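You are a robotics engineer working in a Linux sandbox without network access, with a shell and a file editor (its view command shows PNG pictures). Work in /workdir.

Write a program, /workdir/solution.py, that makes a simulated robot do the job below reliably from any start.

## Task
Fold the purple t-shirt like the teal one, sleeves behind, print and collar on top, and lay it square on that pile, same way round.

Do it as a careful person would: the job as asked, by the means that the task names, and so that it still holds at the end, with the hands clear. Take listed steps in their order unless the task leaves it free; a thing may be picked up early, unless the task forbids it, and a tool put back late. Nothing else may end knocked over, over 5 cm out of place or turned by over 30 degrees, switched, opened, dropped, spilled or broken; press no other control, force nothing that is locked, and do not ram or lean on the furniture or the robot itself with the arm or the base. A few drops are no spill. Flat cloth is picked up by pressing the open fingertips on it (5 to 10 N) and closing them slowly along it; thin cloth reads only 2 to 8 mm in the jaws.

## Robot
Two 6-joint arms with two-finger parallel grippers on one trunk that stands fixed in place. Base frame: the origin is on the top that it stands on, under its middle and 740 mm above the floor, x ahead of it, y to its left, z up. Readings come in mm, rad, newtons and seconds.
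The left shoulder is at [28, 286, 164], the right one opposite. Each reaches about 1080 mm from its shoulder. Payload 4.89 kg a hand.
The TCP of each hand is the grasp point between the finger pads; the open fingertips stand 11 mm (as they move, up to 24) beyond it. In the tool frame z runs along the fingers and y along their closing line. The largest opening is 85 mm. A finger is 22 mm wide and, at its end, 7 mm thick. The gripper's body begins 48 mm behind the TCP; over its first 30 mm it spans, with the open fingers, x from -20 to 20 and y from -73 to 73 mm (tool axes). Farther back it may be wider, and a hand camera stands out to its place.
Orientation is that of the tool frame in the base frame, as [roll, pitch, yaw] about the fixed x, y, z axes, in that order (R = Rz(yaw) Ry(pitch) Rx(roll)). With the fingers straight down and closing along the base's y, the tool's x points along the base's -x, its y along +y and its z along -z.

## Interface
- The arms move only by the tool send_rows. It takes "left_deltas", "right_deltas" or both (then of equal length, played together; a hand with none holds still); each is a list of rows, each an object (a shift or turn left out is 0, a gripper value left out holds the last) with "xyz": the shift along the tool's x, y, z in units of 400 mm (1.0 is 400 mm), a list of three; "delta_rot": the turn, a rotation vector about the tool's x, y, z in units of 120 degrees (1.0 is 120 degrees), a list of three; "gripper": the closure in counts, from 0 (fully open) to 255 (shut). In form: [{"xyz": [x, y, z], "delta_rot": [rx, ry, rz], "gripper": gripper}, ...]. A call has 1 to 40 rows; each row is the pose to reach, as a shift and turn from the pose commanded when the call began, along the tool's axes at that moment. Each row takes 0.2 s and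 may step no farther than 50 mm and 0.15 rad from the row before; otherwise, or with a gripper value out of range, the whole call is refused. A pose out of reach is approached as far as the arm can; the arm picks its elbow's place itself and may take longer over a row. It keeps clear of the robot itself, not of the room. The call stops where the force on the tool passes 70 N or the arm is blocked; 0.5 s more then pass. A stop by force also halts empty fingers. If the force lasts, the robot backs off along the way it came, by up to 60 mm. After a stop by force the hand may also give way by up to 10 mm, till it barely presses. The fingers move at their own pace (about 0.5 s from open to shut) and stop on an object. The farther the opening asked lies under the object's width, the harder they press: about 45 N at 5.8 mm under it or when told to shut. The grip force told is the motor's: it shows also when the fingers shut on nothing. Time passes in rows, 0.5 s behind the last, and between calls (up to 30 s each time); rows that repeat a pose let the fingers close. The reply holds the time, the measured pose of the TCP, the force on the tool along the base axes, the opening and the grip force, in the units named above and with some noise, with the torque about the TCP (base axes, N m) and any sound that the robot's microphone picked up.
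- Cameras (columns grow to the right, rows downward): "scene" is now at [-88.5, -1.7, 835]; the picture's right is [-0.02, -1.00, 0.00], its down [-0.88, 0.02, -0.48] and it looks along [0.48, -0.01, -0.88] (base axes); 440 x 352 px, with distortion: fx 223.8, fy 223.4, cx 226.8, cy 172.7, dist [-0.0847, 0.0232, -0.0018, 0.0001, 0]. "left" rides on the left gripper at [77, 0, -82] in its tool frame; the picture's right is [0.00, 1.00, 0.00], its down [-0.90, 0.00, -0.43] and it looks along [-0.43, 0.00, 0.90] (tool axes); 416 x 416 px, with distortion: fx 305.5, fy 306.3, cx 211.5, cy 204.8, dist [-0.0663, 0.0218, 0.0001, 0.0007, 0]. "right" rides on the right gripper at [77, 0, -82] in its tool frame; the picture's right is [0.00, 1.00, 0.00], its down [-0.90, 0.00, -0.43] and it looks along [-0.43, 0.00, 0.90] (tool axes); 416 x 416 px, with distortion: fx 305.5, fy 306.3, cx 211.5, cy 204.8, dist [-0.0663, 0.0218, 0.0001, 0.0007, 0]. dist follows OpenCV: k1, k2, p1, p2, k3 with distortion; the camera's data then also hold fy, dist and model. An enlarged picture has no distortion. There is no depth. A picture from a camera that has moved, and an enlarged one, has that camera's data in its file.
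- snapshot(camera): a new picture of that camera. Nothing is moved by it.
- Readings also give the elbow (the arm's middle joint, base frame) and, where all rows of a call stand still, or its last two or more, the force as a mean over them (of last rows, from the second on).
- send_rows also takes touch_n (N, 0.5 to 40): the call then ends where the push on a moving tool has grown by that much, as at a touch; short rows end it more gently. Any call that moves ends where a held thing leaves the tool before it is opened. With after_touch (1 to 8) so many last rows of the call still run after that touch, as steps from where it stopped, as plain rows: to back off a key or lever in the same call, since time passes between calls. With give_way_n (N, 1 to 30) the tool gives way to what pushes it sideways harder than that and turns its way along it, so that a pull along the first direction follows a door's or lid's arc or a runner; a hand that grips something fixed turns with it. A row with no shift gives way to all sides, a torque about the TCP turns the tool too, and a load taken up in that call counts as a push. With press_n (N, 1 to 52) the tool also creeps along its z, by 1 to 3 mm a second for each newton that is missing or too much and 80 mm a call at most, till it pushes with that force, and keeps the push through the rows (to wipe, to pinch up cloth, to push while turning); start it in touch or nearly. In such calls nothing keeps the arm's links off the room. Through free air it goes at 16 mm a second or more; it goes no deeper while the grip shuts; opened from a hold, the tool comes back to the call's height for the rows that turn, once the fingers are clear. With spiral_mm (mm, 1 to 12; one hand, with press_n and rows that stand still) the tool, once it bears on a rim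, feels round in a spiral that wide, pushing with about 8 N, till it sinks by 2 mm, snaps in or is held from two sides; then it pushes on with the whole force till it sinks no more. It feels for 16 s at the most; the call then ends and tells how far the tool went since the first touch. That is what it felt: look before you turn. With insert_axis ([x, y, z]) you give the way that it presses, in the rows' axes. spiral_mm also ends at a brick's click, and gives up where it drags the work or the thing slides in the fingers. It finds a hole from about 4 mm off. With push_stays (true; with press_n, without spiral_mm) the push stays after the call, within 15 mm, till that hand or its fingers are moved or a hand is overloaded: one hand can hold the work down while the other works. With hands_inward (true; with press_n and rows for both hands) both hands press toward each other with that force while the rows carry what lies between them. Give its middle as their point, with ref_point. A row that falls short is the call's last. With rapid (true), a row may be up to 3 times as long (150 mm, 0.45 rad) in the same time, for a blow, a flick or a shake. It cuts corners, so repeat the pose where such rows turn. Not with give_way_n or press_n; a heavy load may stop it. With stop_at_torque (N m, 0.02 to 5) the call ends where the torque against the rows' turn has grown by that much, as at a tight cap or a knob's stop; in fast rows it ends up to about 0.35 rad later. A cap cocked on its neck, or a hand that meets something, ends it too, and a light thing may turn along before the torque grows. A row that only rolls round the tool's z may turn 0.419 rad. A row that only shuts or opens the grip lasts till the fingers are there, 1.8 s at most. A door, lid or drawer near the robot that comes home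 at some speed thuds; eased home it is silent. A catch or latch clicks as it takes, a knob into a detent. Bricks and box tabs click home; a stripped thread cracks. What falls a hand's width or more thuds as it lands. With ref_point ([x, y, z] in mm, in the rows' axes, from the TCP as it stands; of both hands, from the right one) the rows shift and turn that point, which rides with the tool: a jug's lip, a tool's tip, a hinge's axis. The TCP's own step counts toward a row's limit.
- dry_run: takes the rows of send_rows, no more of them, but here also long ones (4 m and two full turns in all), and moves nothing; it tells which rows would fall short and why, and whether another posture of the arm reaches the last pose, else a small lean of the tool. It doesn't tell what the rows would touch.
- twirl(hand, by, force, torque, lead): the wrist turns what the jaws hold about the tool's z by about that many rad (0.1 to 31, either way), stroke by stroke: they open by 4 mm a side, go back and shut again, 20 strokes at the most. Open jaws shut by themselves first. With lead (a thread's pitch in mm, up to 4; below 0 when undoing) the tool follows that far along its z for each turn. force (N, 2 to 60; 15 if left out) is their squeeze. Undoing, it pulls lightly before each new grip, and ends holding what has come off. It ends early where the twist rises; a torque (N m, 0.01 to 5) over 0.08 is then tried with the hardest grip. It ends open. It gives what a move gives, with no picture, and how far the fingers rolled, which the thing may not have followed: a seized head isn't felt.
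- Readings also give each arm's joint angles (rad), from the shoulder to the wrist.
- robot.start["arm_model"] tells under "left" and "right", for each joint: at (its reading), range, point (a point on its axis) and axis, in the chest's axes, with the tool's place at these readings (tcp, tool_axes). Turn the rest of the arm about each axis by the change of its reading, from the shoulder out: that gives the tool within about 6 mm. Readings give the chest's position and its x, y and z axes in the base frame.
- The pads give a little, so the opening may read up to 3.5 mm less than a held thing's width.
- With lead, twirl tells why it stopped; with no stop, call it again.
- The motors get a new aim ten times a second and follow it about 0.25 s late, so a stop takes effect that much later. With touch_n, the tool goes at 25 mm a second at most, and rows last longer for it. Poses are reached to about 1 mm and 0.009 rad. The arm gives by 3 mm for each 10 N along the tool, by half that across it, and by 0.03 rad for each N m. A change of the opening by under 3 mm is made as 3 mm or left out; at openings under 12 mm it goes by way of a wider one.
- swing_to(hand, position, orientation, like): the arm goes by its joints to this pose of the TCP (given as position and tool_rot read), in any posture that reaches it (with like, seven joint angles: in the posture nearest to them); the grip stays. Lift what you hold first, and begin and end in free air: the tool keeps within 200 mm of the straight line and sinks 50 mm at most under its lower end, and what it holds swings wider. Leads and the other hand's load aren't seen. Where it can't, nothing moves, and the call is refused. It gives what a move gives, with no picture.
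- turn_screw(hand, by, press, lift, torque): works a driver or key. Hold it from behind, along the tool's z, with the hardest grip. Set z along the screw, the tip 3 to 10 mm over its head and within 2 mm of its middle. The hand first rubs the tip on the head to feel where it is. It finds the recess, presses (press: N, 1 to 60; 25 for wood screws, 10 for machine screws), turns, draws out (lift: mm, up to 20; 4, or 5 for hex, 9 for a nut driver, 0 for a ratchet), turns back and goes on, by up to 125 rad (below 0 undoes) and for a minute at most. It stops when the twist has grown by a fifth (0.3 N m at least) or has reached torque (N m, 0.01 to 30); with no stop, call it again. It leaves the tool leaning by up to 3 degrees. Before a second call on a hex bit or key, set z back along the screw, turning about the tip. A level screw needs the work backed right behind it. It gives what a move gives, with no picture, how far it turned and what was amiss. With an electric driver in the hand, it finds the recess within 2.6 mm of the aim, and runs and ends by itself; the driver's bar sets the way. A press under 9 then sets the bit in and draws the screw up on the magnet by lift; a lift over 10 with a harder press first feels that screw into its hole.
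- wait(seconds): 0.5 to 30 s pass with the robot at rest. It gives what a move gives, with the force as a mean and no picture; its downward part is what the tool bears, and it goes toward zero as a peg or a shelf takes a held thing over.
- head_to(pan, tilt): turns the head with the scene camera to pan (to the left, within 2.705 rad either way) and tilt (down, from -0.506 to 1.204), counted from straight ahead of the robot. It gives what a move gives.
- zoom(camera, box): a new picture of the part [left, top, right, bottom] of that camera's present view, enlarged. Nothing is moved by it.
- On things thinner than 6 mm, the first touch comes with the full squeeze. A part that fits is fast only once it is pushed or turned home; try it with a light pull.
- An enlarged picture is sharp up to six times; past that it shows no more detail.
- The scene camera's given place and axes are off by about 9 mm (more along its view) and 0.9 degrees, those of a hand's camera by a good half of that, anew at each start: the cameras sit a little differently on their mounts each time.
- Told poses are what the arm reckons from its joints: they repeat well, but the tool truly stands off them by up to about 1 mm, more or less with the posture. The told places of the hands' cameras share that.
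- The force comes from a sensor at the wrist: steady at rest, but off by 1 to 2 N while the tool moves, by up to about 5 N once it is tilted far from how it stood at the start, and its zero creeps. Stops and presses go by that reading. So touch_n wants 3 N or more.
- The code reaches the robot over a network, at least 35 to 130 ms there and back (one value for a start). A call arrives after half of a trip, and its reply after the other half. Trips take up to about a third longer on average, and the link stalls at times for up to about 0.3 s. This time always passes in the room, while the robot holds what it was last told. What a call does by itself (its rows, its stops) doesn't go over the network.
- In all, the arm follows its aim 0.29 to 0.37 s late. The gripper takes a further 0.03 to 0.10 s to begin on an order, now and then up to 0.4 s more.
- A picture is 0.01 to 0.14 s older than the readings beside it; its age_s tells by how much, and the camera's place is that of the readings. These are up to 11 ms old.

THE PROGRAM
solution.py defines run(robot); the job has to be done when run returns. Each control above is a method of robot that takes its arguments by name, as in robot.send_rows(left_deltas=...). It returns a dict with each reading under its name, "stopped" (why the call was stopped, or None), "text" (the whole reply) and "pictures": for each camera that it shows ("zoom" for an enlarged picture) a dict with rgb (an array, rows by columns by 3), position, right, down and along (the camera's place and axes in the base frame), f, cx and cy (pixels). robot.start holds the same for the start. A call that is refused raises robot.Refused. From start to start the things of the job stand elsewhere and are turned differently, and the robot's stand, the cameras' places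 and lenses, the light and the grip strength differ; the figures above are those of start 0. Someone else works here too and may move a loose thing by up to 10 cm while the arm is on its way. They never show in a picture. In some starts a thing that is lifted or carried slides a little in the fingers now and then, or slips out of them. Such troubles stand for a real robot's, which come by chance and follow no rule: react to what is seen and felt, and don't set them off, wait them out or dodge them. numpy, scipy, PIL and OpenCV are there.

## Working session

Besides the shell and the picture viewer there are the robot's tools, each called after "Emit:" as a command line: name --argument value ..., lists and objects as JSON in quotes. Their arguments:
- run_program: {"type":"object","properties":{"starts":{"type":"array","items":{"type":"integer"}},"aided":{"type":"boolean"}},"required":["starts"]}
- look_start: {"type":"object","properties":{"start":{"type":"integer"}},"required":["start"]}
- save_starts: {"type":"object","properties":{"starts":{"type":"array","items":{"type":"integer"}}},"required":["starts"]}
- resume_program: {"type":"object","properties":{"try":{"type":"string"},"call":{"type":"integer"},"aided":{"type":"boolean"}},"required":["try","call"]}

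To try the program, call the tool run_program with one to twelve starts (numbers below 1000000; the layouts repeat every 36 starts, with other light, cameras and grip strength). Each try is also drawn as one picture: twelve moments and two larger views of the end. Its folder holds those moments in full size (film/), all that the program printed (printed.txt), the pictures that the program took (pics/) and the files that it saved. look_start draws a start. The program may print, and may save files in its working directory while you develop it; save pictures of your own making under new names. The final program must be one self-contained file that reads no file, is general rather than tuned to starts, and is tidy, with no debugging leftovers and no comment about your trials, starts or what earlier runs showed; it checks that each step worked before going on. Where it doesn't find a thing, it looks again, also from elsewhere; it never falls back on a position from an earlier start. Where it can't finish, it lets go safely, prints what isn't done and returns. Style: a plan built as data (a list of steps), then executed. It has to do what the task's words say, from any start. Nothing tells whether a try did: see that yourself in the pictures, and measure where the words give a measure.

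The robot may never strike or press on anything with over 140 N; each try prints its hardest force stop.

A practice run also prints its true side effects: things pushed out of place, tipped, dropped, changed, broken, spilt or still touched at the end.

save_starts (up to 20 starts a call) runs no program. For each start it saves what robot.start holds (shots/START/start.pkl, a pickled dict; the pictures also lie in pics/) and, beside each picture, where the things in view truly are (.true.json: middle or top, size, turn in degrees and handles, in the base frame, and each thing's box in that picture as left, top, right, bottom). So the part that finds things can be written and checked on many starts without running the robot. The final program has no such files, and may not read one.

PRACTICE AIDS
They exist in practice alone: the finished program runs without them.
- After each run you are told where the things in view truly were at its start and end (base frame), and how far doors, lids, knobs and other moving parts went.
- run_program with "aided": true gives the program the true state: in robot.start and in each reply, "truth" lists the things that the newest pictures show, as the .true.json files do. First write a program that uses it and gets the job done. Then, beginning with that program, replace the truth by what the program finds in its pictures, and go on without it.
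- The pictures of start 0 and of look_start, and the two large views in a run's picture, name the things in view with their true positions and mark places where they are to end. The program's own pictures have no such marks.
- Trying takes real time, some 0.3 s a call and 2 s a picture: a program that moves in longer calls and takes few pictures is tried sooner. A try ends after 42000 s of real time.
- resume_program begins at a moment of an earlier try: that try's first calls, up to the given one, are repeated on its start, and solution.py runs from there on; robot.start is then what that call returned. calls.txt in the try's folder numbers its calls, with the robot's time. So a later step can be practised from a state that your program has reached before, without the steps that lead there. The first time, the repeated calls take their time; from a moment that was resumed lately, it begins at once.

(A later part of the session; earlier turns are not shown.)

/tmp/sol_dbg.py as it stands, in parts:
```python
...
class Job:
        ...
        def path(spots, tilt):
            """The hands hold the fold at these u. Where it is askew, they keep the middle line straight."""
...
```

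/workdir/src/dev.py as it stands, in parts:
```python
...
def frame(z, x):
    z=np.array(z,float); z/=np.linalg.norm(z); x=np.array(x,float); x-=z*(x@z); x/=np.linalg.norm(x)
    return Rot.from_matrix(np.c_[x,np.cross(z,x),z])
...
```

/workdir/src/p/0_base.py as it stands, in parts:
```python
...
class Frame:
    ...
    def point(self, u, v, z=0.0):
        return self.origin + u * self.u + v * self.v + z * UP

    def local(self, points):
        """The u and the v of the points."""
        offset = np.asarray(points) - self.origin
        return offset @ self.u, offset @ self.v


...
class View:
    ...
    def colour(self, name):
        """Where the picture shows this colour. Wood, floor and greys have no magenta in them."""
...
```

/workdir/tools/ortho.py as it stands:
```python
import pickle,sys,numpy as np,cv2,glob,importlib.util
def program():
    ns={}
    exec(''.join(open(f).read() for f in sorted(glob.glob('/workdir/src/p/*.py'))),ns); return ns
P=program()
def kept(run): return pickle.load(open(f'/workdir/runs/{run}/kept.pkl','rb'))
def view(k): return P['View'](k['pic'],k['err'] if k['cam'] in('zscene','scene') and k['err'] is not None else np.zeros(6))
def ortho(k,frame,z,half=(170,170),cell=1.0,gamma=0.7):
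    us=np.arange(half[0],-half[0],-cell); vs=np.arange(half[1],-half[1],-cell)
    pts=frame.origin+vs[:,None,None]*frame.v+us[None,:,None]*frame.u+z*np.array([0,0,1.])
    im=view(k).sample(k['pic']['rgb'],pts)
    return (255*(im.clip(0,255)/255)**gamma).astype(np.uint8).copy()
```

View /workdir/view/b.png

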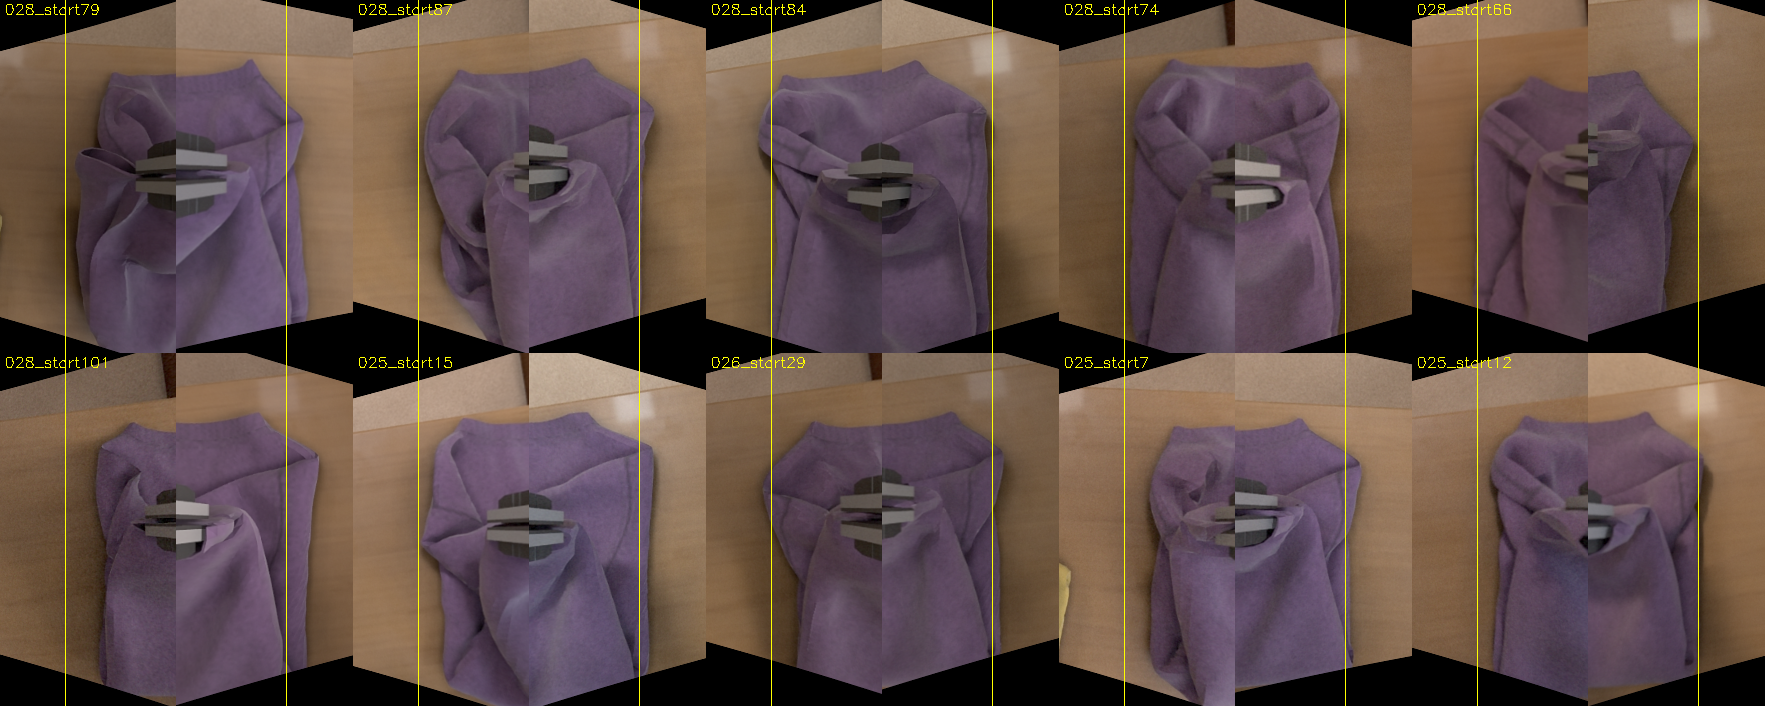

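```bash
cd /workdir && python3 - <<'E'
import sys; sys.path.insert(0,'/workdir/tools')
from ortho import *
import glob,os
rows=[]
for d in sorted(glob.glob('/workdir/runs/02[5678]_start*')):
    name=d.split('/')[-1]
    if not os.path.exists(d+'/kept.pkl'): continue
    log=open(d+'/log.txt').read()
    if 'COLLAR' not in log: continue
    K=kept(name)
    sl=[l for l in log.split('\n') if l.startswith('site')][-1]; ang=float(sl.split()[-1]); edge=float(sl.split()[1])
    def O(tag,z):
        k=[k for k in K if k['tag']==tag][-1]; v=view(k); return P['Outline'](v,v.colour('purple'),z,'s')
    try:
        f=P['find_body'](O('check_strip',8),ang,250,folded=[1,-1]).frame
        o=O('check_spread',5); b=P['find_body'](o,ang,200); cl=P['find_cuff'](o,b.frame,1,edge); over=b.frame.point(0,436)[0]-edge
        o=O('check_left',5); b=P['find_body'](o,ang,200,folded=[1]); cr=P['find_cuff'](o,b.frame,-1,edge)
    except Exception as e: print(name,e); continue
    col=float([l for l in log.split('\n') if l.startswith('COLLAR')][-1].split()[2])
    L=[k for k in K if k['tag']=='fold_hem'][-2:]; E=[]
    for k,s in zip(L,(1,-1)):
        v=view(k); u,w=f.local(P['Outline'](v,v.colour('purple'),8,'s').rim); E.append((s*u[(w<col-35)&(w>col-75)]).max())
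    n=f.local(np.array(L[-1]['truth']['neck']))[0]
    print(f"{name:13s} ang {ang:5.2f} over {over:4.0f} cuffL {cl[0]:4.0f},{cl[1]:4.0f} cuffR {-cr[0]:4.0f},{cr[1]:4.0f} | L {E[0]:4.0f} R {E[1]:4.0f} mid {(E[0]-E[1])/2:4.0f} neck {n:4.0f} | from neck L {E[0]-n:4.0f} R {E[1]+n:4.0f}")
E
```

```text
025_start12   ang -0.14 over   65 cuffL  175, 297 cuffR  182, 321 | L   83 R   98 mid   -7 neck    1 | from neck L   83 R   98
025_start13   ang -0.14 over   74 cuffL  168, 306 cuffR  174, 324 | L   88 R   97 mid   -4 neck   -9 | from neck L   97 R   88
025_start15   ang -0.14 over  127 cuffL  160, 268 cuffR  183, 306 | L   84 R  105 mid  -11 neck   -1 | from neck L   84 R  104
025_start16   ang  0.00 over   29 cuffL  200, 307 cuffR  203, 312 | L   83 R   85 mid   -1 neck    2 | from neck L   81 R   88
025_start2    ang -0.14 over   78 cuffL  170, 305 cuffR  199, 308 | L  101 R   91 mid    5 neck    9 | from neck L   93 R  100
025_start28   ang -0.14 over   23 cuffL  173, 303 cuffR  185, 306 | L   89 R   83 mid    3 neck    4 | from neck L   85 R   88
025_start29   ang -0.14 over  123 cuffL  161, 275 cuffR  208, 311 | L  103 R  126 mid  -11 neck  -24 | from neck L  128 R  101
025_start33   ang  0.00 over   21 cuffL  194, 308 cuffR  227, 315 | L   87 R   95 mid   -4 neck   -4 | from neck L   91 R   91
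025_start35   ang -0.28 over   16 cuffL  185, 303 cuffR  220, 313 | L   81 R   92 mid   -6 neck   12 | from neck L   69 R  104
025_start6    ang -0.28 over    6 cuffL  205, 302 cuffR  198, 326 | L  114 R   97 mid    9 neck   25 | from neck L   89 R  122
025_start7    ang  0.00 over   97 cuffL  176, 304 cuffR  193, 299 | L   74 R  107 mid  -16 neck   -2 | from neck L   76 R  105
026_start17   ang -0.14 over   13 cuffL  196, 302 cuffR  213, 325 | L   82 R   88 mid   -3 neck    1 | from neck L   81 R   89
026_start28   ang -0.14 over   24 cuffL  198, 298 cuffR  220, 305 | L   89 R   87 mid    1 neck    9 | from neck L   81 R   96
026_start29   ang -0.14 over  132 cuffL  161, 266 cuffR  157, 311 | L  102 R  103 mid   -0 neck   -4 | from neck L  106 R   99
027_start19   ang -0.14 over   19 cuffL  213, 307 cuffR  232, 318 | L   80 R   99 mid   -9 neck  -14 | from neck L   94 R   85
027_start39   ang -0.28 over   17 cuffL  181, 303 cuffR  201, 310 | L   78 R   93 mid   -7 neck   -2 | from neck L   80 R   91
028_start101  ang -0.14 over  134 cuffL  164, 265 cuffR  157, 306 | L   70 R  121 mid  -25 neck  -19 | from neck L   89 R  102
028_start62   ang  0.00 over   26 cuffL  190, 306 cuffR  226, 316 | L   79 R  103 mid  -12 neck   -1 | from neck L   80 R  101
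028_start66   ang -0.21 over   40 cuffL  201, 284 cuffR  184, 279 | L   95 R   89 mid    3 neck    5 | from neck L   90 R   94
028_start74   ang -0.14 over   82 cuffL  159, 307 cuffR  173, 305 | L   87 R   89 mid   -1 neck    0 | from neck L   87 R   90
028_start79   ang  0.00 over  107 cuffL  174, 291 cuffR  212, 296 | L   68 R  108 mid  -20 neck   -9 | from neck L   77 R  100
028_start84   ang -0.14 over   69 cuffL  177, 291 cuffR  162, 333 | L  106 R   88 mid    9 neck   23 | from neck L   82 R  111
028_start87   ang -0.14 over  134 cuffL  171, 258 cuffR  180, 307 | L   90 R  106 mid   -8 neck    6 | from neck L   83 R  112
```

```bash
cd /workdir; ls; ls runs | tail -30; wc -l src/p/*.py; cat tools/mk.sh
```

```text
__pycache__
exp
kept.pkl
log.txt
pics
runs
shots
solution.py
src
start0
tools
view
026_start22
026_start23
026_start28
026_start29
026_start4
026_start8
027_start18
027_start19
027_start36
027_start37
027_start39
027_start41
027_start45
027_start60
027_start61
027_start63
027_start67
027_start70
028_start101
028_start50
028_start56
028_start62
028_start66
028_start68
028_start74
028_start79
028_start84
028_start87
028_start90
028_start93
  260 src/p/0_base.py
  139 src/p/1_find.py
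  111 src/p/2_shape.py
  191 src/p/3_rig.py
  154 src/p/4_moves.py
  431 src/p/5_steps.py
   51 src/p/6_plan.py
 1337 total
#!/bin/bash
cd /workdir
if [ "$1" = final ]; then cat src/p/*.py > solution.py; else cat src/p/*.py src/wrap.py exp/$1.py > solution.py; fi
python3 -m py_compile solution.py; wc -l solution.py; date
```

```bash
cd /workdir; cat src/p/0_base.py src/p/1_find.py
```

```text
"""Fold the purple t-shirt like the teal one and lay it on that pile.

The shirt is spread in the air by its two sleeves, laid out, turned onto its face by the hem,
folded (both sides, then the hem) and turned over onto the pile. Lengths are in mm and angles
in rad, in the base frame.
"""
import itertools
from collections import namedtuple
from contextlib import suppress

import cv2
import numpy as np
from scipy import ndimage
from scipy.optimize import least_squares
from scipy.spatial.transform import Rotation

HANDS = ("left", "right")
SIDE = {"left": 1, "right": -1}
OTHER = {"left": "right", "right": "left"}
UP = np.array([0.0, 0.0, 1.0])
QUARTER = np.pi / 2

# The robot.
ARM_BASE = {hand: np.array([60.0, 420.0 * SIDE[hand], 0.0]) for hand in HANDS}
POST_RADIUS = 55        # the camera post stands at the origin
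NEAREST = 80.0          # the least x at which the hands work in front of it
SHOULDER_HEIGHT = 164
UPPER_ARM = 425
FOREARM = 392
WRIST_ASIDE = 134       # from the arm's plane to the wrist
WRIST_LINK = 100        # from the forearm's end to the wrist, in that plane
WRIST_BACK = 242        # from the TCP back to the wrist
WRIST_ROOM = 240        # the arm cannot bring its wrist nearer to its base than this
ELBOW_ROOM = 545        # an elbow stays within this y, for there may be a wall beside the table
FINGERTIPS = 24         # beyond the TCP
HAND_CAMERA = (77, 0, -82)
FULL_OPENING = 85
HEAD_TILT = 0.97

# The garments.
BODY_WIDTH = 312
BODY_LENGTH = 436
CUFF_LENGTH = 96
CUFF_TO_HEM = 335       # along the body
PACKET_WIDTH = 188      # the folded shirt
PACKET_LENGTH = 230
CLOTH_TOP = 5           # height of a shirt lying flat
PILE_WIDTH = 178        # as the scene camera sees its top
PILE_LENGTH = 219
PILE_TOP = 42


class Trouble(Exception):
    """A step did not work."""


class OutOfReach(Trouble):
    """The arms cannot do it that way; nothing was moved."""


# ---------------------------------------------------------------- geometry

def vec(x, y, z=0.0):
    return np.array([x, y, z], float)


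def at(point, z):
    """The point, moved to height z."""
    return vec(point[0], point[1], z)


def toward(angle):
    return vec(np.cos(angle), np.sin(angle))


def bearing(vector):
    return float(np.arctan2(vector[1], vector[0]))


def length(vector):
    return float(np.linalg.norm(vector))


def unit(vector):
    return vector / length(vector)


def wrap(angle):
    return (angle + np.pi) % (2 * np.pi) - np.pi


def aim(heading, dip=QUARTER):
    """The tool pointing along heading and dip below level, its camera on the underside.

    The fingers close level and across the heading; a dip of a quarter turn is straight down.
    """
    fingers_down = Rotation.from_matrix(np.diag([-1.0, 1.0, -1.0]))
    return Rotation.from_euler("yz", [dip - QUARTER, heading]) * fingers_down


def wrist_offset(hand, position, rotation):
    """From the arm's base to its wrist, seen from above."""
    return at(position - WRIST_BACK * rotation.apply(UP) - ARM_BASE[hand], 0)


def arm_way(hand, position, rotation):
    """The level way along the upright plane that the arm bends in."""
    offset = wrist_offset(hand, position, rotation)
    return toward(bearing(offset) + SIDE[hand] * np.arcsin(min(WRIST_ASIDE / length(offset), 1)))


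def wrist_roll(hand, position, rotation):
    """The angle of the arm's last joint, which cannot pass half a turn."""
    link = np.cross(rotation.apply(UP), np.cross(UP, arm_way(hand, position, rotation)))
    return bearing(-rotation.inv().apply(link))


def elbow(hand, position, rotation):
    """Where the elbow stands, seen from above."""
    fingers, offset = rotation.apply(UP), wrist_offset(hand, position, rotation)
    ahead = arm_way(hand, position, rotation)
    pitch = np.arctan2(fingers @ ahead, -fingers[2])
    out = offset @ ahead - WRIST_LINK * np.cos(pitch)
    up = position[2] - WRIST_BACK * fingers[2] - WRIST_LINK * np.sin(pitch) - SHOULDER_HEIGHT
    reach = np.hypot(out, up)
    bend = np.arccos(np.clip((UPPER_ARM ** 2 + reach ** 2 - FOREARM ** 2) / (2 * UPPER_ARM * reach), -1, 1))
    return ARM_BASE[hand] + UPPER_ARM * np.cos(np.arctan2(up, out) + bend) * ahead


def leaned(hand, position, rotation):
    """The rotation, leaned as far as the wrist and the elbow need."""
    for _ in range(60):
        way = wrist_offset(hand, position, rotation)
        if length(way) >= WRIST_ROOM:
            if abs(elbow(hand, position, rotation)[1]) <= ELBOW_ROOM:
                break
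            way = unit(way) + vec(1.5, 0)
        rotation = Rotation.from_rotvec(0.015 * unit(np.cross(UP, way))) * rotation
    return rotation


class Frame:
    """Axes on the table: u runs across the shirt (to its left), v along it."""

    def __init__(self, origin, angle):
        self.origin, self.angle = at(origin, 0), angle
        self.v, self.u = toward(angle), toward(angle + QUARTER)

    def point(self, u, v, z=0.0):
        return self.origin + u * self.u + v * self.v + z * UP

    def local(self, points):
        """The u and the v of the points."""
        offset = np.asarray(points) - self.origin
        return offset @ self.u, offset @ self.v


# ---------------------------------------------------------------- pictures

class View:
    """A picture with its camera, the mount's error (a turn and a shift) taken out."""

    def __init__(self, picture, error=np.zeros(6)):
        self.picture = picture
        self.origin = np.array(picture["position"]) + error[3:]
        axes = [picture["right"], picture["down"], picture["along"]]
        self.axes = Rotation.from_rotvec(error[:3]).apply(axes)

    def pixel(self, points):
        local = (np.asarray(points) - self.origin) @ self.axes.T
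        flat = local[..., :2] / np.maximum(local[..., 2:], 1)
        picture = self.picture
        if "dist" in picture:
            r2 = np.minimum((flat ** 2).sum(-1, keepdims=True), 2)
            flat = flat * (1 + picture["dist"][0] * r2 + picture["dist"][1] * r2 ** 2)
        focal = picture["f"], picture.get("fy", picture["f"])
        return flat * focal + (picture["cx"], picture["cy"])

    def scale(self, point):
        """Pixels to the millimetre at that point."""
        return self.picture["f"] / ((point - self.origin) @ self.axes[2])

    def sample(self, image, points):
        """The image's values where a grid of points appears in it; zero outside."""
        pixels = self.pixel(points).astype(np.float32)
        return cv2.remap(image.astype(np.float32), pixels[..., 0], pixels[..., 1], cv2.INTER_LINEAR)

    def tints(self):
        """Red and blue against green, which shadows hardly change, and the brightness (logs)."""
        logs = np.log(cv2.GaussianBlur(self.picture["rgb"].astype(np.float32), (0, 0), 0.8) + 6)
        return logs[..., 0] - logs[..., 1], logs[..., 2] - logs[..., 1], logs[..., 1]

    def colour(self, name):
        """Where the picture shows this colour. Wood, floor and greys have no magenta in them."""
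        red, blue, _ = self.tints()
        magenta = 1.15 * red + blue
        if name == "purple":
            return (magenta > 0.3) & (blue > -0.06)
        if name == "teal":
            return (magenta < -0.29) & (blue > -0.16)
        return (magenta < -0.16) & (blue < -0.33)


def largest(mask):
    """The mask's largest piece, with its holes filled."""
    labels, count = ndimage.label(mask)
    if count == 0:
        return mask
    return ndimage.binary_fill_holes(labels == 1 + np.argmax(np.bincount(labels.ravel())[1:]))


def disc(radius):
    size = 2 * int(round(radius)) + 1
    return cv2.getStructuringElement(cv2.MORPH_ELLIPSE, (size, size))


def morph(mask, operation, radius):
    return cv2.morphologyEx(mask.astype(np.uint8), operation, disc(radius)) > 0


def box_corners(low, high):
    return np.array([vec(x, y, z) for x in (low[0], high[0]) for y in (low[1], high[1])
                     for z in (low[2], high[2])])


def find_fingertips(picture, position, rotation):
    """The pixel at which the TCP of a shut gripper really appears, and how well it matched."""
    view = View(picture)
    red, blue, _ = view.tints()

    def outline(*parts):
        mask = np.zeros(red.shape, np.uint8)
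        for low, high in parts:
            corners = view.pixel(position + rotation.apply(box_corners(low, high)))
            cv2.fillConvexPoly(mask, cv2.convexHull(corners.round().astype(np.int32)), 1)
        return mask > 0

    body = outline(((-6, -10, -70), (6, 10, -45)))
    grey = np.hypot(red - np.median(red[body]), blue - np.median(blue[body])) < 0.14
    fingers = outline(((-11, -7, -14), (11, 7, 24)), ((-11, -13, -30), (11, 13, 6)))
    around = outline(((-17, -21, -4), (17, 21, 34))) & ~fingers
    weights = fingers / fingers.sum() - around / around.sum()
    rows, columns = ndimage.find_objects((fingers | around).astype(int))[0]
    scores = cv2.matchTemplate(grey.astype(np.float32), weights[rows, columns].astype(np.float32),
                               cv2.TM_CCORR)
    _, match, _, corner = cv2.minMaxLoc(scores)
    return view.pixel(position) + corner - (columns.start, rows.start), match


def mount_error(sightings):
    """The scene camera's error, from (picture, point, pixel) sightings of known points."""
    spread = np.array([0.012] * 3 + [7.0] * 3)

    def misfit(scaled):
        misses = [(View(picture, scaled * spread).pixel(point) - pixel) * 600 / picture["f"]
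                  for picture, point, pixel in sightings]
        return np.concatenate(misses + [scaled])

    return least_squares(misfit, np.zeros(6), loss="soft_l1", f_scale=2).x * spread


# ---------------------------------------------------------------- things on the table

Pile = namedtuple("Pile", "frame width length")  # the frame's v points to the collar


def grid(xs, ys, z=0.0):
    return np.stack(np.broadcast_arrays(xs[:, None], ys[None, :], float(z)), -1)


class Outline:
    """The largest piece of a level plane that a mask in a picture covers."""

    CELL = 1.5
    GRID = grid(np.arange(-150, 780, CELL), np.arange(-560, 620, CELL))

    def __init__(self, view, mask, height, name):
        self.view, self.height = view, height
        self.mask = largest(morph(self.lift(mask), cv2.MORPH_OPEN, 1))
        self.cells = self.GRID[self.mask]
        self.area = len(self.cells) * self.CELL ** 2
        if self.area < 8000:
            raise Trouble(f"the {name} is not in sight")
        rims, _ = cv2.findContours(self.mask.astype(np.uint8), cv2.RETR_EXTERNAL, cv2.CHAIN_APPROX_NONE)
        rim = max(rims, key=len)[:, 0]
        self.rim = self.GRID[rim[:, 1], rim[:, 0]]
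        self.middle = self.cells.mean(0)

    def lift(self, image):
        """A mask of the picture, carried over to the plane."""
        return self.view.sample(image, self.GRID + self.height * UP) > 0.5

    def covers(self, points):
        index = ((np.asarray(points) - self.GRID[0, 0]) / self.CELL).round().astype(int)
        rows, columns = self.mask.shape
        return self.mask[index[..., 0].clip(0, rows - 1), index[..., 1].clip(0, columns - 1)]

    def box(self, angle):
        """The tightest box around it, as (frame, width, length), with v within 45 degrees of angle."""
        (x, y), _, turn = cv2.minAreaRect(self.rim[:, :2].astype(np.float32))
        frame = Frame(vec(x, y), angle + wrap(4 * (np.radians(turn) - angle)) / 4)
        u, v = frame.local(self.rim)
        return frame, np.ptp(u), np.ptp(v)


def pale_mask(view, place):
    """Pale patches amid the purple shirt, which is at about that place."""
    scale = view.scale(place)
    cloth = largest(morph(view.colour("purple"), cv2.MORPH_OPEN, 1)) & view.colour("purple")
    red, _, brightness = view.tints()
    weight = cv2.GaussianBlur(cloth.astype(np.float32), (0, 0), 15 * scale)
    around = cv2.GaussianBlur(cloth * brightness, (0, 0), 15 * scale) / np.maximum(weight, 1e-3)
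    return morph(cloth, cv2.MORPH_CLOSE, 20 * scale) & ~cloth & (brightness > around + 0.5) & (red < 0.3)


def print_mask(view, place):
    """The print on the purple shirt: the largest cluster of pale patches."""
    pale, scale = pale_mask(view, place), view.scale(place)
    design = pale & largest(morph(pale, cv2.MORPH_DILATE, 5 * scale))
    return design & (design.sum() > 250 * scale ** 2)


def shows_print(outline):
    inside = outline.lift(pale_mask(outline.view, outline.middle)) & morph(outline.mask, cv2.MORPH_ERODE, 8)
    return inside.sum() * outline.CELL ** 2 > 600


def find_table_edge(view):
    """The x of the table's far edge: the sharpest change of colour that runs right across."""
    xs = np.arange(250.0, 760.0, 2.0)
    points = grid(xs, np.arange(-280.0, 281.0, 4.0))
    clothes = view.colour("purple") | view.colour("teal") | view.colour("yellow")
    hidden = morph(view.sample(clothes, points) > 0.5, cv2.MORPH_DILATE, 6)
    colours = np.stack([view.sample(tint, points) for tint in view.tints()], -1) * (4, 4, 1)
    change = ndimage.gaussian_filter(colours, (2, 2, 0), order=(1, 0, 0)) * ~hidden[..., None]
    strength = np.linalg.norm(np.median(change, axis=1), axis=1)
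    if strength.max() < 0.012:
        raise Trouble("the table's far edge is not in sight")
    return xs[strength.argmax()]


def find_pile(view):
    """The teal shirt. The yellow bud of its print points to the collar."""
    teal = Outline(view, view.colour("teal"), PILE_TOP - 8, "teal shirt")
    design = morph(teal.mask, cv2.MORPH_ERODE, 10) & ~teal.lift(view.colour("teal"))
    if design.sum() < 300:
        raise Trouble("the teal shirt's print is not in sight")
    points = teal.GRID[design]
    blue = view.sample(view.tints()[1], teal.GRID + teal.height * UP)[design]
    bud = points[blue <= np.percentile(blue, 5)]
    return Pile(*teal.box(bearing(np.median(bud, axis=0) - points.mean(0))))


Corner = namedtuple("Corner", "point edge inward score")


def find_corners(outline):
    """The outline's square corners, the cleanest first. Cuffs and hems have such corners.

    Each comes with the way along its straighter edge and the way from that edge into the cloth.
    """
    rim = outline.rim[::2]
    fits = []
    for index, point in enumerate(rim):
        around = np.roll(rim, -index, axis=0) - point
        sides = []
        for side in (around, np.roll(around[::-1], 1, axis=0)):
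            far = np.linalg.norm(side, axis=1)
            near, whole = side[:np.argmax(far > 22) + 1], side[:np.argmax(far > 60) + 1]
            sides.append((unit(near[-1]), unit(whole[-1]), np.abs(np.cross(near, unit(near[-1]))[:, 2]).max(),
                          np.abs(np.cross(whole, unit(whole[-1]))[:, 2]).max()))
        long, short = sorted(sides, key=lambda side: side[3])
        angle = np.arccos(np.clip(long[0] @ short[0], -1, 1))
        if angle < 2.3 and outline.covers(point + 8 * unit(long[0] + short[0])):
            inward = np.cross(UP, long[1])
            fits.append(Corner(point, long[1], inward * np.sign(inward @ short[0]),
                               long[3] + short[2] + 8 * abs(angle - QUARTER)))
    corners = []
    for fit in sorted(fits, key=lambda corner: corner.score):
        if all(length(fit.point - corner.point) > 35 for corner in corners):
            corners.append(fit)
    return corners


def begins_cuff(corner, corners):
    """Whether the corner's edge leads to another corner at the length of a cuff."""
    ways = [other.point - corner.point for other in corners]
    return any(abs(length(way) - CUFF_LENGTH) < 20 and way @ corner.edge > 0.93 * length(way) for way in ways)


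def rank_corners(sightings):
    """The first sighting's corners, the cleanest in all sightings first. A raised one shifts between them."""
    ranked = []
    for corner in sightings[0]:
        same = [other for corners in sightings for other in corners if length(other.point - corner.point) < 17]
        score = sum(min(other.score - 14, 0) for other in same)
        ranked.append(min(same, key=lambda other: other.score)._replace(point=corner.point, score=score))
    return sorted(ranked, key=lambda corner: corner.score)
```

```bash
cd /workdir; cat src/p/2_shape.py src/p/3_rig.py
```

```text
Body = namedtuple("Body", "frame corners edges")


def rim_span(outline, frame, stations):
    """The lowest and highest u of the outline at each of these v."""
    u, v = frame.local(outline.rim)
    near = np.abs(v - np.asarray(stations)[:, None]) < 4
    if not near.any(axis=1).all():
        raise Trouble("the shirt does not lie spread out")
    return np.where(near, u, np.inf).min(axis=1), np.where(near, u, -np.inf).max(axis=1)


def hem_corners(outline, angle):
    """A frame from the middle of the outline's rear end, and that end's corners at +u and at -u.

    An end that points away from the camera seems to lie farther out, by its raised edge.
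    """
    frame = Frame(outline.middle, angle)
    inward = 6 * frame.v * (frame.v[0] < 0)
    for _ in range(2):
        u, v = frame.local(outline.rim)
        corners = {side: outline.rim[np.argmax(side * u - 1.5 * v)] + inward for side in (1, -1)}
        if length(corners[1] - corners[-1]) < PACKET_WIDTH / 2:
            raise Trouble("the shirt has no straight end")
        frame = Frame((corners[1] + corners[-1]) / 2, bearing(corners[1] - corners[-1]) - QUARTER)
    return frame, corners


def find_hem(outline, angle):
    """As hem_corners, for an end that is as long and as straight as the hem."""
    frame, corners = hem_corners(outline, angle)
    across = Frame(frame.origin, frame.angle - QUARTER)
    bulge, _ = rim_span(outline, across, np.arange(-120.0, 121.0, 20.0))
    if abs(length(corners[1] - corners[-1]) - BODY_WIDTH + 10) > 36 or np.abs(bulge).max() > 28:
        raise Trouble("the hem does not lie flat")
    return frame, corners


def find_body(outline, angle, reach, folded=()):
    """The lower body of a shirt that runs roughly along angle from its hem, for at least reach.

    The frame starts at the hem, on the middle line. The sides in folded are folded in.
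    """
    frame, corners = hem_corners(outline, angle)
    stations = np.arange(40.0, reach, 10.0)
    edges = dict(zip((-1, 1), rim_span(outline, frame, stations)))
    middles = np.mean([edges[side] - side * (PACKET_WIDTH if side in folded else BODY_WIDTH) / 2
                       for side in edges], axis=0)
    slope, offset = np.polyfit(stations, middles, 1)
    frame = Frame(frame.point(offset, 0), frame.angle + np.arctan(slope))
    return Body(frame, corners, dict(zip((-1, 1), rim_span(outline, frame, stations))))


def find_cuff(outline, frame, side, table_edge):
    """The u and v of a place on the table just inside the cuff on that side, however the sleeve lies."""
    u, v = frame.local(outline.cells)
    on_table = outline.cells[:, 0] < table_edge
    out = np.where((v > 225) & (v < 390) & on_table, side * u, 0)
    sleeve = out > max(BODY_WIDTH / 2 + 4, out.max() - 45)
    if sleeve.sum() < 60:
        raise Trouble("a sleeve is hidden under the shirt")
    middle = min(v[sleeve].mean() - 5, v[sleeve].max() - 14)
    return side * (out[np.abs(v - middle) < 8].max() - 12), middle


def find_packet(outline, angle):
    """A frame along the packet's middle line from its folded end, and the slope of that end in it."""
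    frame = Frame(outline.middle, angle)
    u, v = frame.local(outline.rim)
    fold = (np.abs(u) < 65) & (v < 0)
    if fold.sum() < 20:
        raise Trouble("the shirt has no folded end")
    slope, offset = np.polyfit(u[fold], v[fold], 1)
    end = Frame(frame.point(0, offset), angle - np.arctan(slope))
    stations = np.arange(25.0, 180.0, 10.0)
    slope, offset = np.polyfit(stations, np.mean(rim_span(outline, end, stations), axis=0), 1)
    return Frame(end.point(offset, 0), end.angle + np.arctan(slope)), slope


# ---------------------------------------------------------------- the hanging shirt

Sight = namedtuple("Sight", "origin lowest print_area")


def sight_hanging(view, centre, half_width, half_height):
    """The cloth's lowest corner and its print, as seen on an upright plane through centre."""
    across = unit(np.cross(UP, centre - view.origin))
    plane = (centre + np.arange(-half_height, half_height, 1.5)[:, None, None] * UP
             + np.arange(-half_width, half_width, 1.5)[None, :, None] * across)
    cloth = largest(morph(view.sample(view.colour("purple"), plane) > 0.5, cv2.MORPH_OPEN, 2))
    if not cloth.any():
        raise Trouble("the hanging shirt is not in sight")
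    points = plane[cloth]
    corner = points[(np.linalg.norm(points - points[0], axis=1) < 45) & (points[:, 2] < points[0, 2] + 25)]
    design = view.sample(print_mask(view, centre), plane) > 0.5
    return Sight(view.origin, at(corner.mean(0), points[0, 2]), design.sum() * 1.5 ** 2)


def facing_print(sights):
    """The sights that show the print, if it faces them and is not just glimpsed in a fold."""
    showing = [sight for sight in sights if sight.print_area > 700]
    return showing if len(showing) > 1 and max(sight.print_area for sight in sights) > 1600 else []


def triangulate(sights):
    """Where the lines of sight to the lowest corner meet."""
    rays = [unit(sight.lowest - sight.origin) for sight in sights]
    across = [np.eye(3) - np.outer(ray, ray) for ray in rays]
    across = [matrix + 0.004 * np.eye(3) for matrix in across]
    return np.linalg.solve(sum(across), sum(matrix @ sight.lowest for matrix, sight in zip(across, sights)))

# ---------------------------------------------------------------- the robot

PARKED = {hand: (vec(560, 170 * SIDE[hand], 380), aim(-1.0 * SIDE[hand])) for hand in HANDS}
ASIDE = {hand: (vec(480, 495 * SIDE[hand], 300), aim(0)) for hand in HANDS}
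HANDS_APART = 84
ROW_TURN = 0.145
EMPTY = 0.8  # the jaws read less than this with no cloth in them


class Rig:
    """Moves the hands through waypoints, each a dict of hand: (position, rotation or None)."""

    def __init__(self, robot):
        self.robot, self.reply = robot, robot.start
        self.pose = {hand: self.measured(hand) for hand in HANDS}
        self.holding = set()
        self.parking = dict(PARKED)
        self.head = None
        self.error = np.zeros(6)

    def measured(self, hand):
        return (np.array(self.reply[hand + "_position"], float),
                Rotation.from_euler("xyz", self.reply[hand + "_tool_rot"]))

    def position(self, hand):
        return self.pose[hand][0]

    def width(self, hand):
        return self.reply[hand + "_width"]

    def rows(self, waypoints, step, apart=HANDS_APART):
        """The waypoints cut into rows."""
        hands = [hand for hand in HANDS if any(hand in waypoint for waypoint in waypoints)]
        rows = [{hand: self.pose[hand] for hand in hands}]
        for waypoint in waypoints:
            start, goal = rows[-1], dict(rows[-1])
            for hand, (position, rotation) in waypoint.items():
                goal[hand] = position, leaned(hand, position, start[hand][1] if rotation is None else rotation)
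            rows += stretch_rows(start, goal, step)
        gaps = [hand_gap({**self.pose, **row}) for row in rows]
        if min(gaps) < min(apart, gaps[0] - 5):
            raise OutOfReach("the hands would meet")
        return rows[1:]

    def deltas(self, rows, openings=()):
        """The rows as the robot takes them; openings are for the first rows, None for no change."""
        calls = {}
        for hand in rows[0]:
            position, rotation = self.pose[hand]
            deltas = [{"xyz": (rotation.inv().apply(row[hand][0] - position) / 400).tolist(),
                       "delta_rot": ((rotation.inv() * row[hand][1]).as_rotvec() / np.radians(120)).tolist()}
                      for row in rows]
            for delta, opening in zip(deltas, openings):
                if opening is not None:
                    delta["gripper"] = int(round(255 * (1 - opening / FULL_OPENING)))
            calls[hand + "_deltas"] = deltas
        return calls

    def miss(self, row):
        return max(length(self.position(hand) - position) for hand, (position, _) in row.items())

    def send(self, rows, openings=(), **options):
        """Plays the rows and checks that the hands still hold what they held."""
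        self.reply = self.robot.send_rows(**self.deltas(rows, openings), **options)
        for hand, (position, rotation) in rows[-1].items():
            reached = self.measured(hand)
            arrived = length(reached[0] - position) <= 3 and (reached[1].inv() * rotation).magnitude() <= 0.03
            self.pose[hand] = rows[-1][hand] if arrived and not (options or self.reply["stopped"]) else reached
        slipped = {hand for hand in self.holding if self.width(hand) < EMPTY}
        self.holding -= slipped
        if slipped:
            raise Trouble(f"the cloth slipped out of the {' and the '.join(slipped)} hand")

    def move(self, *waypoints, step=48, opening=None, rest=0):
        """Goes through the waypoints. Where the arms narrowly miss a row, they go on with the next."""
        rows = waypoints + waypoints[-1:] * rest
        for _ in range(7):
            rows = self.rows(rows, step)
            self.send(rows[:40], [opening])
            misses = [self.miss(row) for row in rows[:40]]
            done = len(misses) if misses[-1] <= 12 else np.argmin(misses) + 1
            rows = rows[done:]
            if self.reply["stopped"] or misses[done - 1] > (28 if rows else 12):
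                break
            if not rows:
                return
        raise Trouble(f"a move fell short ({self.reply['stopped'] or 'out of reach'})")

    def touch_down(self, waypoint):
        """Lowers the hands to the waypoint, or gently onto what they meet."""
        self.send(self.rows([waypoint], step=20), touch_n=8)
        if self.miss(waypoint) > 28:
            raise Trouble("something is in the fingers' way")

    def hindrances(self, *waypoints):
        """The hands that could not follow the waypoints, or "both" if they would be in each other's way."""
        try:
            rows = self.rows(waypoints, step=48, apart=HANDS_APART + 6)
        except OutOfReach:
            return {"both"}
        rows = [{hand: (with_margin(position), rotation) for hand, (position, rotation) in row.items()}
                for row in rows]
        calls = -(-len(rows) // 40)
        for k in range(calls):
            lines = self.robot.dry_run(**self.deltas(rows[k::calls]))["text"].splitlines()
            found = {"both" if "other arm" in line else line.split()[0] for line in lines if "short" in line}
            if found:
                return found
        return set()

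    def shut(self, hands, openings, **options):
        """Shuts the fingers by way of these openings and checks that there is cloth in them."""
        self.send([{hand: self.pose[hand] for hand in hands}] * len(openings), openings, **options)
        self.holding |= {hand for hand in hands if self.width(hand) >= EMPTY}
        if not self.holding.issuperset(hands):
            raise Trouble("the fingers shut on nothing")

    def pinch(self, hands, opening):
        """Picks up flat cloth: presses the open fingertips on it and closes them slowly."""
        self.shut(hands, [None, None] + list(np.linspace(opening, 0, 5)[1:]), press_n=7)

    def release(self, shifts, opening):
        """Opens the fingers, shifts each hand off the cloth and lifts it clear."""
        self.holding -= set(shifts)
        waypoints = [{hand: (self.position(hand) + share * shift + rise * UP, None)
                      for hand, shift in shifts.items()} for share, rise in ((0, 0), (1, 0), (1, 70))]
        self.send(self.rows(waypoints, step=45, apart=0), [opening])

    def park(self):
        """Takes both hands out of the scene camera's view of the table, one by one if need be."""
        for hands in (HANDS, HANDS[:1], HANDS[1:], HANDS[:1]):
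            away = {hand: self.position(hand) for hand in hands
                    if length(self.position(hand) - self.parking[hand][0]) > 10}
            if away:
                with suppress(Trouble):
                    self.move({hand: (at(place, max(place[2], 160)), None) for hand, place in away.items()},
                              {hand: self.parking[hand] for hand in away})

    def zoom(self, points):
        """An enlarged picture of the scene camera that shows these points."""
        pixels = View(self.head).pixel(points)
        size = self.head["rgb"].shape[1::-1]
        box = np.concatenate([np.clip(pixels.min(0), 0, size), np.clip(pixels.max(0) + 1, 0, size)])
        return self.robot.zoom(camera="scene", box=[int(side) for side in box])["pictures"]["zoom"]

    def look(self, low, high):
        """The scene camera's view of the box between these corners."""
        return View(self.zoom(box_corners(low, high)), self.error)

    def hand_view(self, hand):
        return View(self.robot.snapshot(camera=hand)["pictures"][hand])


def with_margin(position):
    """A position by the camera post, moved a little nearer to it."""
    outward = at(position, 0)
    return position - 6 * unit(outward) * (length(outward) < 2 * NEAREST)


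def hand_gap(poses):
    """How near the two hands' axes come, from the fingertips to the wrists."""
    left, right = (poses[hand][0] + np.linspace(FINGERTIPS, -WRIST_BACK, 8)[:, None] * poses[hand][1].apply(UP)
                   for hand in HANDS)
    return np.linalg.norm(left[:, None] - right, axis=-1).min()


def stretch_rows(start, goal, step):
    """Even rows from start to goal, none of them longer than step or turning too far."""
    count = 1
    while count <= 200:
        rows = [{hand: between(hand, start[hand], goal[hand], (k + 1) / count) for hand in goal}
                for k in range(count)]
        excess = max(max(length(b[hand][0] - a[hand][0]) / step,
                         (a[hand][1].inv() * b[hand][1]).magnitude() / ROW_TURN)
                     for a, b in zip([start] + rows, rows) for hand in goal)
        if excess <= 1:
            return rows
        count = max(count + 1, int(count * excess))
    raise OutOfReach("the way leads over an arm's base")


def between(hand, start, goal, share):
    """The pose that lies this share of the way from start to goal, the way round that the wrist can turn."""
    position = start[0] + share * (goal[0] - start[0])
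    turn = (start[1].inv() * goal[1]).as_rotvec()
    roll = wrist_roll(hand, *goal) - wrist_roll(hand, *start)
    if abs(turn[2] + roll) > np.pi and length(turn) > 0.1:
        turn -= 2 * np.pi * unit(turn)
    return position, leaned(hand, position, start[1] * Rotation.from_rotvec(share * turn))
```

```bash
cd /workdir; cat src/p/4_moves.py
```

```text
# ---------------------------------------------------------------- ways of handling cloth

LEVEL = Rotation.identity()
Way = namedtuple("Way", "cost hand style rotation wrists")  # for one hand to pinch and follow a route


def tipped(way, tilt, turn=0.0):
    """A turn about the vertical, then a tilt that puts the wrist ahead of the fingers along way."""
    return Rotation.from_rotvec(tilt * unit(np.cross(UP, way))) * Rotation.from_euler("z", turn)


def tool_poses(hand, track, rotation):
    """The TCP's poses for a track: two above the pinch, those along the track, and two clear of its end."""
    start, (end, last) = track[0][0], track[-1]
    off = end + 55 * at(last.apply(UP), 0) + 14 * UP
    poses = []
    for place, change in [(start + 90 * UP, LEVEL), (start + 42 * UP, LEVEL), *track,
                          (off, last), (off + 70 * UP, last)]:
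        wish = change * rotation
        fingers = leaned(hand, place - FINGERTIPS * wish.apply(UP), wish).apply(UP)
        poses.append((place - FINGERTIPS * fingers + 11 * length(fingers[:2]) * UP, wish))
    return poses


def strain(hand, places, fingers):
    """For fingertips at these places, pointing along fingers: where the wrist has to be, how far the hand
    has to lean for that, and how near it comes to its own shoulder."""
    wrists = places - (FINGERTIPS + WRIST_BACK) * fingers
    x, y, _ = (wrists - ARM_BASE[hand]).T
    room = np.hypot(x, y)
    cramped = np.maximum(WRIST_ROOM - room, 0)
    wrists[:, :2] += np.column_stack([x, y]) * (cramped / room)[:, None]
    angles = np.arctan2(y, x) - SIDE[hand] * np.arccos(WRIST_ASIDE / (room + cramped))
    shoulders = ARM_BASE[hand][:2] + WRIST_ASIDE * np.column_stack([np.cos(angles), np.sin(angles)])
    gaps = [np.linalg.norm((places - back * fingers)[:, :2] - shoulders, axis=1) for back in (0, 80)]
    return wrists, cramped / WRIST_BACK / np.abs(fingers[:, 2]), np.min(gaps)


def find_ways(hand, route, styles, closing, stiffness):
    """The least awkward ways for a hand to do its part, its fingers closing along closing."""
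    ways = []
    for style, heading in itertools.product(styles, (closing + QUARTER, closing - QUARTER)):
        places, changes = zip(*route(hand, style))
        places, changes = np.array(places), Rotation.concatenate(changes)
        outward = toward(heading) @ unit(at(places[0] - ARM_BASE[hand], 0))
        for slant in (0, 0.13, -0.13, 0.26, -0.26, 0.39, -0.39, 0.52, -0.52):
            rotation = aim(heading, QUARTER + slant)
            wrists, leans, gap = strain(hand, places, changes.apply(rotation.apply(UP)))
            if leans[0] < 0.08 and leans.max() < 0.9 and gap > 66:
                cost = styles[style] + 4 * abs(slant) - 0.8 * outward + 20 * leans[0]
                cost += stiffness * (leans.max() + max(100 - gap, 0) / 150)
                ways.append(Way(cost, hand, style, rotation, wrists))
    return sorted(ways, key=lambda way: way.cost)[:160]


class Hold:
    """Cloth in the fingers, on its way along a route."""

    def __init__(self, rig, route, ways):
        self.rig, self.route, self.ways = rig, route, ways
        self.hands = [way.hand for way in ways]
        self.passed = 3

    def waypoints(self):
        tracks = [tool_poses(way.hand, self.route(way.hand, way.style), way.rotation) for way in self.ways]
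        return [dict(zip(self.hands, poses)) for poses in zip(*tracks)]

    def advance(self, count=None, **options):
        """Goes on by so many places of the route, or to its end."""
        waypoints = self.waypoints()[self.passed:-2][:count]
        self.passed += len(waypoints)
        self.rig.move(*waypoints, **options)

    def slip_off(self, opening):
        """Opens a little and draws the fingers off, so that the cloth's edge falls flat."""
        end, off = self.waypoints()[-3:-1]
        self.rig.release({hand: off[hand][0] - end[hand][0] for hand in self.hands}, opening)


def pick_up(rig, route, styles, closing, opening, hands=HANDS, stiffness=0):
    """Pinches the cloth in the least awkward way in which the hands can follow the route.

    route(hand, style) gives a track: the places of the fingertips from the pinch on, each with the
    hand's turn since the pinch. Each hand takes one of the styles, {style: cost}. The stiffer the
    cloth, the more it costs if a hand has to lean on the way.
    """
    choices = itertools.product(*(find_ways(hand, route, styles, closing, stiffness) for hand in hands))
    hopeless, trials = set(), 0
    for ways in sorted(choices, key=lambda ways: sum(way.cost for way in ways)):
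        if trials > 250 or not hopeless.isdisjoint(map(id, ways)):
            continue
        if len(ways) > 1 and np.linalg.norm(ways[0].wrists - ways[1].wrists, axis=1).min() < HANDS_APART + 7:
            continue
        hold = Hold(rig, route, ways)
        waypoints = hold.waypoints()
        hindrances = rig.hindrances(*waypoints)
        if not hindrances:
            rig.move(*waypoints[:2], opening=opening)
            rig.touch_down(waypoints[2])
            rig.pinch(hands, opening)
            return hold
        hopeless |= {id(way) for way in ways if way.hand in hindrances}
        trials += 1
    raise OutOfReach("the hands cannot get at the cloth")


def fold_track(start, end, tilt):
    """Carries the cloth over in an arc that is a little flatter than it would allow."""
    return [(start + (end - start) * (1 - np.cos(np.pi * share)) / 2
             + 0.35 * np.sin(np.pi * share) * length(end - start) * UP, tipped(end - start, tilt * share))
            for share in np.linspace(0, 1, 9)]


def trailing_curve(hanging, drag):
    """(distance still to go, height) for laying down hanging cloth so that it trails.

    Along a parabola the cloth settles with no slack; the drag on top of that pulls it smooth.
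    """
    return [(hanging * share ** 2 + drag * share, hanging * share)
            for share in (1.06, 0.98, 0.88, 0.75, 0.6, 0.45, 0.3, 0.15, 0)]


def off_pile(pile, points):
    """How far the points lie outside the pile, seen from above."""
    u, v = pile.frame.local(points)
    u, v = np.abs(u) - pile.width / 2, np.abs(v) - pile.length / 2
    return np.hypot(np.maximum(u, 0), np.maximum(v, 0)) + np.minimum(np.maximum(u, v), 0)


def choose_site(edge, pile):
    """Where the shirt can lie flat, face down: a frame from the middle of its hem to its collar.

    On a shallow table the collar end hangs over the far edge.
    """
    half = [(0, 0), (75, 0), (152, 0), (152, 70), (152, 140), (152, 210), (152, 270), (190, 240),
            (215, 280), (232, 305), (190, 365), (132, 395), (52, 430)]
    shape = np.array(half + [(-u, v) for u, v in half[1:]] + [(0, 100), (0, 200), (0, 300)], float)
    cuffs = np.abs(shape[:, 0]) == 215
    natural = 0.0 if pile.frame.v[0] < 0 else np.pi
    origins = grid(np.arange(NEAREST, edge - 50, 8), np.arange(-240.0, 241, 8)).reshape(-1, 1, 3)
    best = None
    for angle in natural + np.radians(np.arange(-24, 25, 4)):
        points = origins + shape[:, :1] * toward(angle + QUARTER) + shape[:, 1:] * toward(angle)
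        crowding = [(points[..., 0] - edge + 15, 1), (points[:, cuffs, 0] - edge + 50, 15),
                    (55 - off_pile(pile, points), 3), (15 - off_pile(pile, points), 10),
                    (np.abs(points[..., 1]) - 400, 2), (NEAREST - 45 - points[..., 0], 10),
                    (POST_RADIUS + 45 - np.linalg.norm(points, axis=-1), 30)]
        crowding += [(215 - np.linalg.norm(points - base, axis=-1), 10) for base in ARM_BASE.values()]
        cost = sum(weight * np.maximum(depth, 0).sum(1) for depth, weight in crowding)
        cost += 200 * abs(angle - natural) + 0.1 * np.linalg.norm(points.mean(1) - vec(390, 0), axis=-1)
        if best is None or cost.min() < best[0]:
            best = cost.min(), Frame(origins[cost.argmin(), 0], angle)
    return best[1]
```

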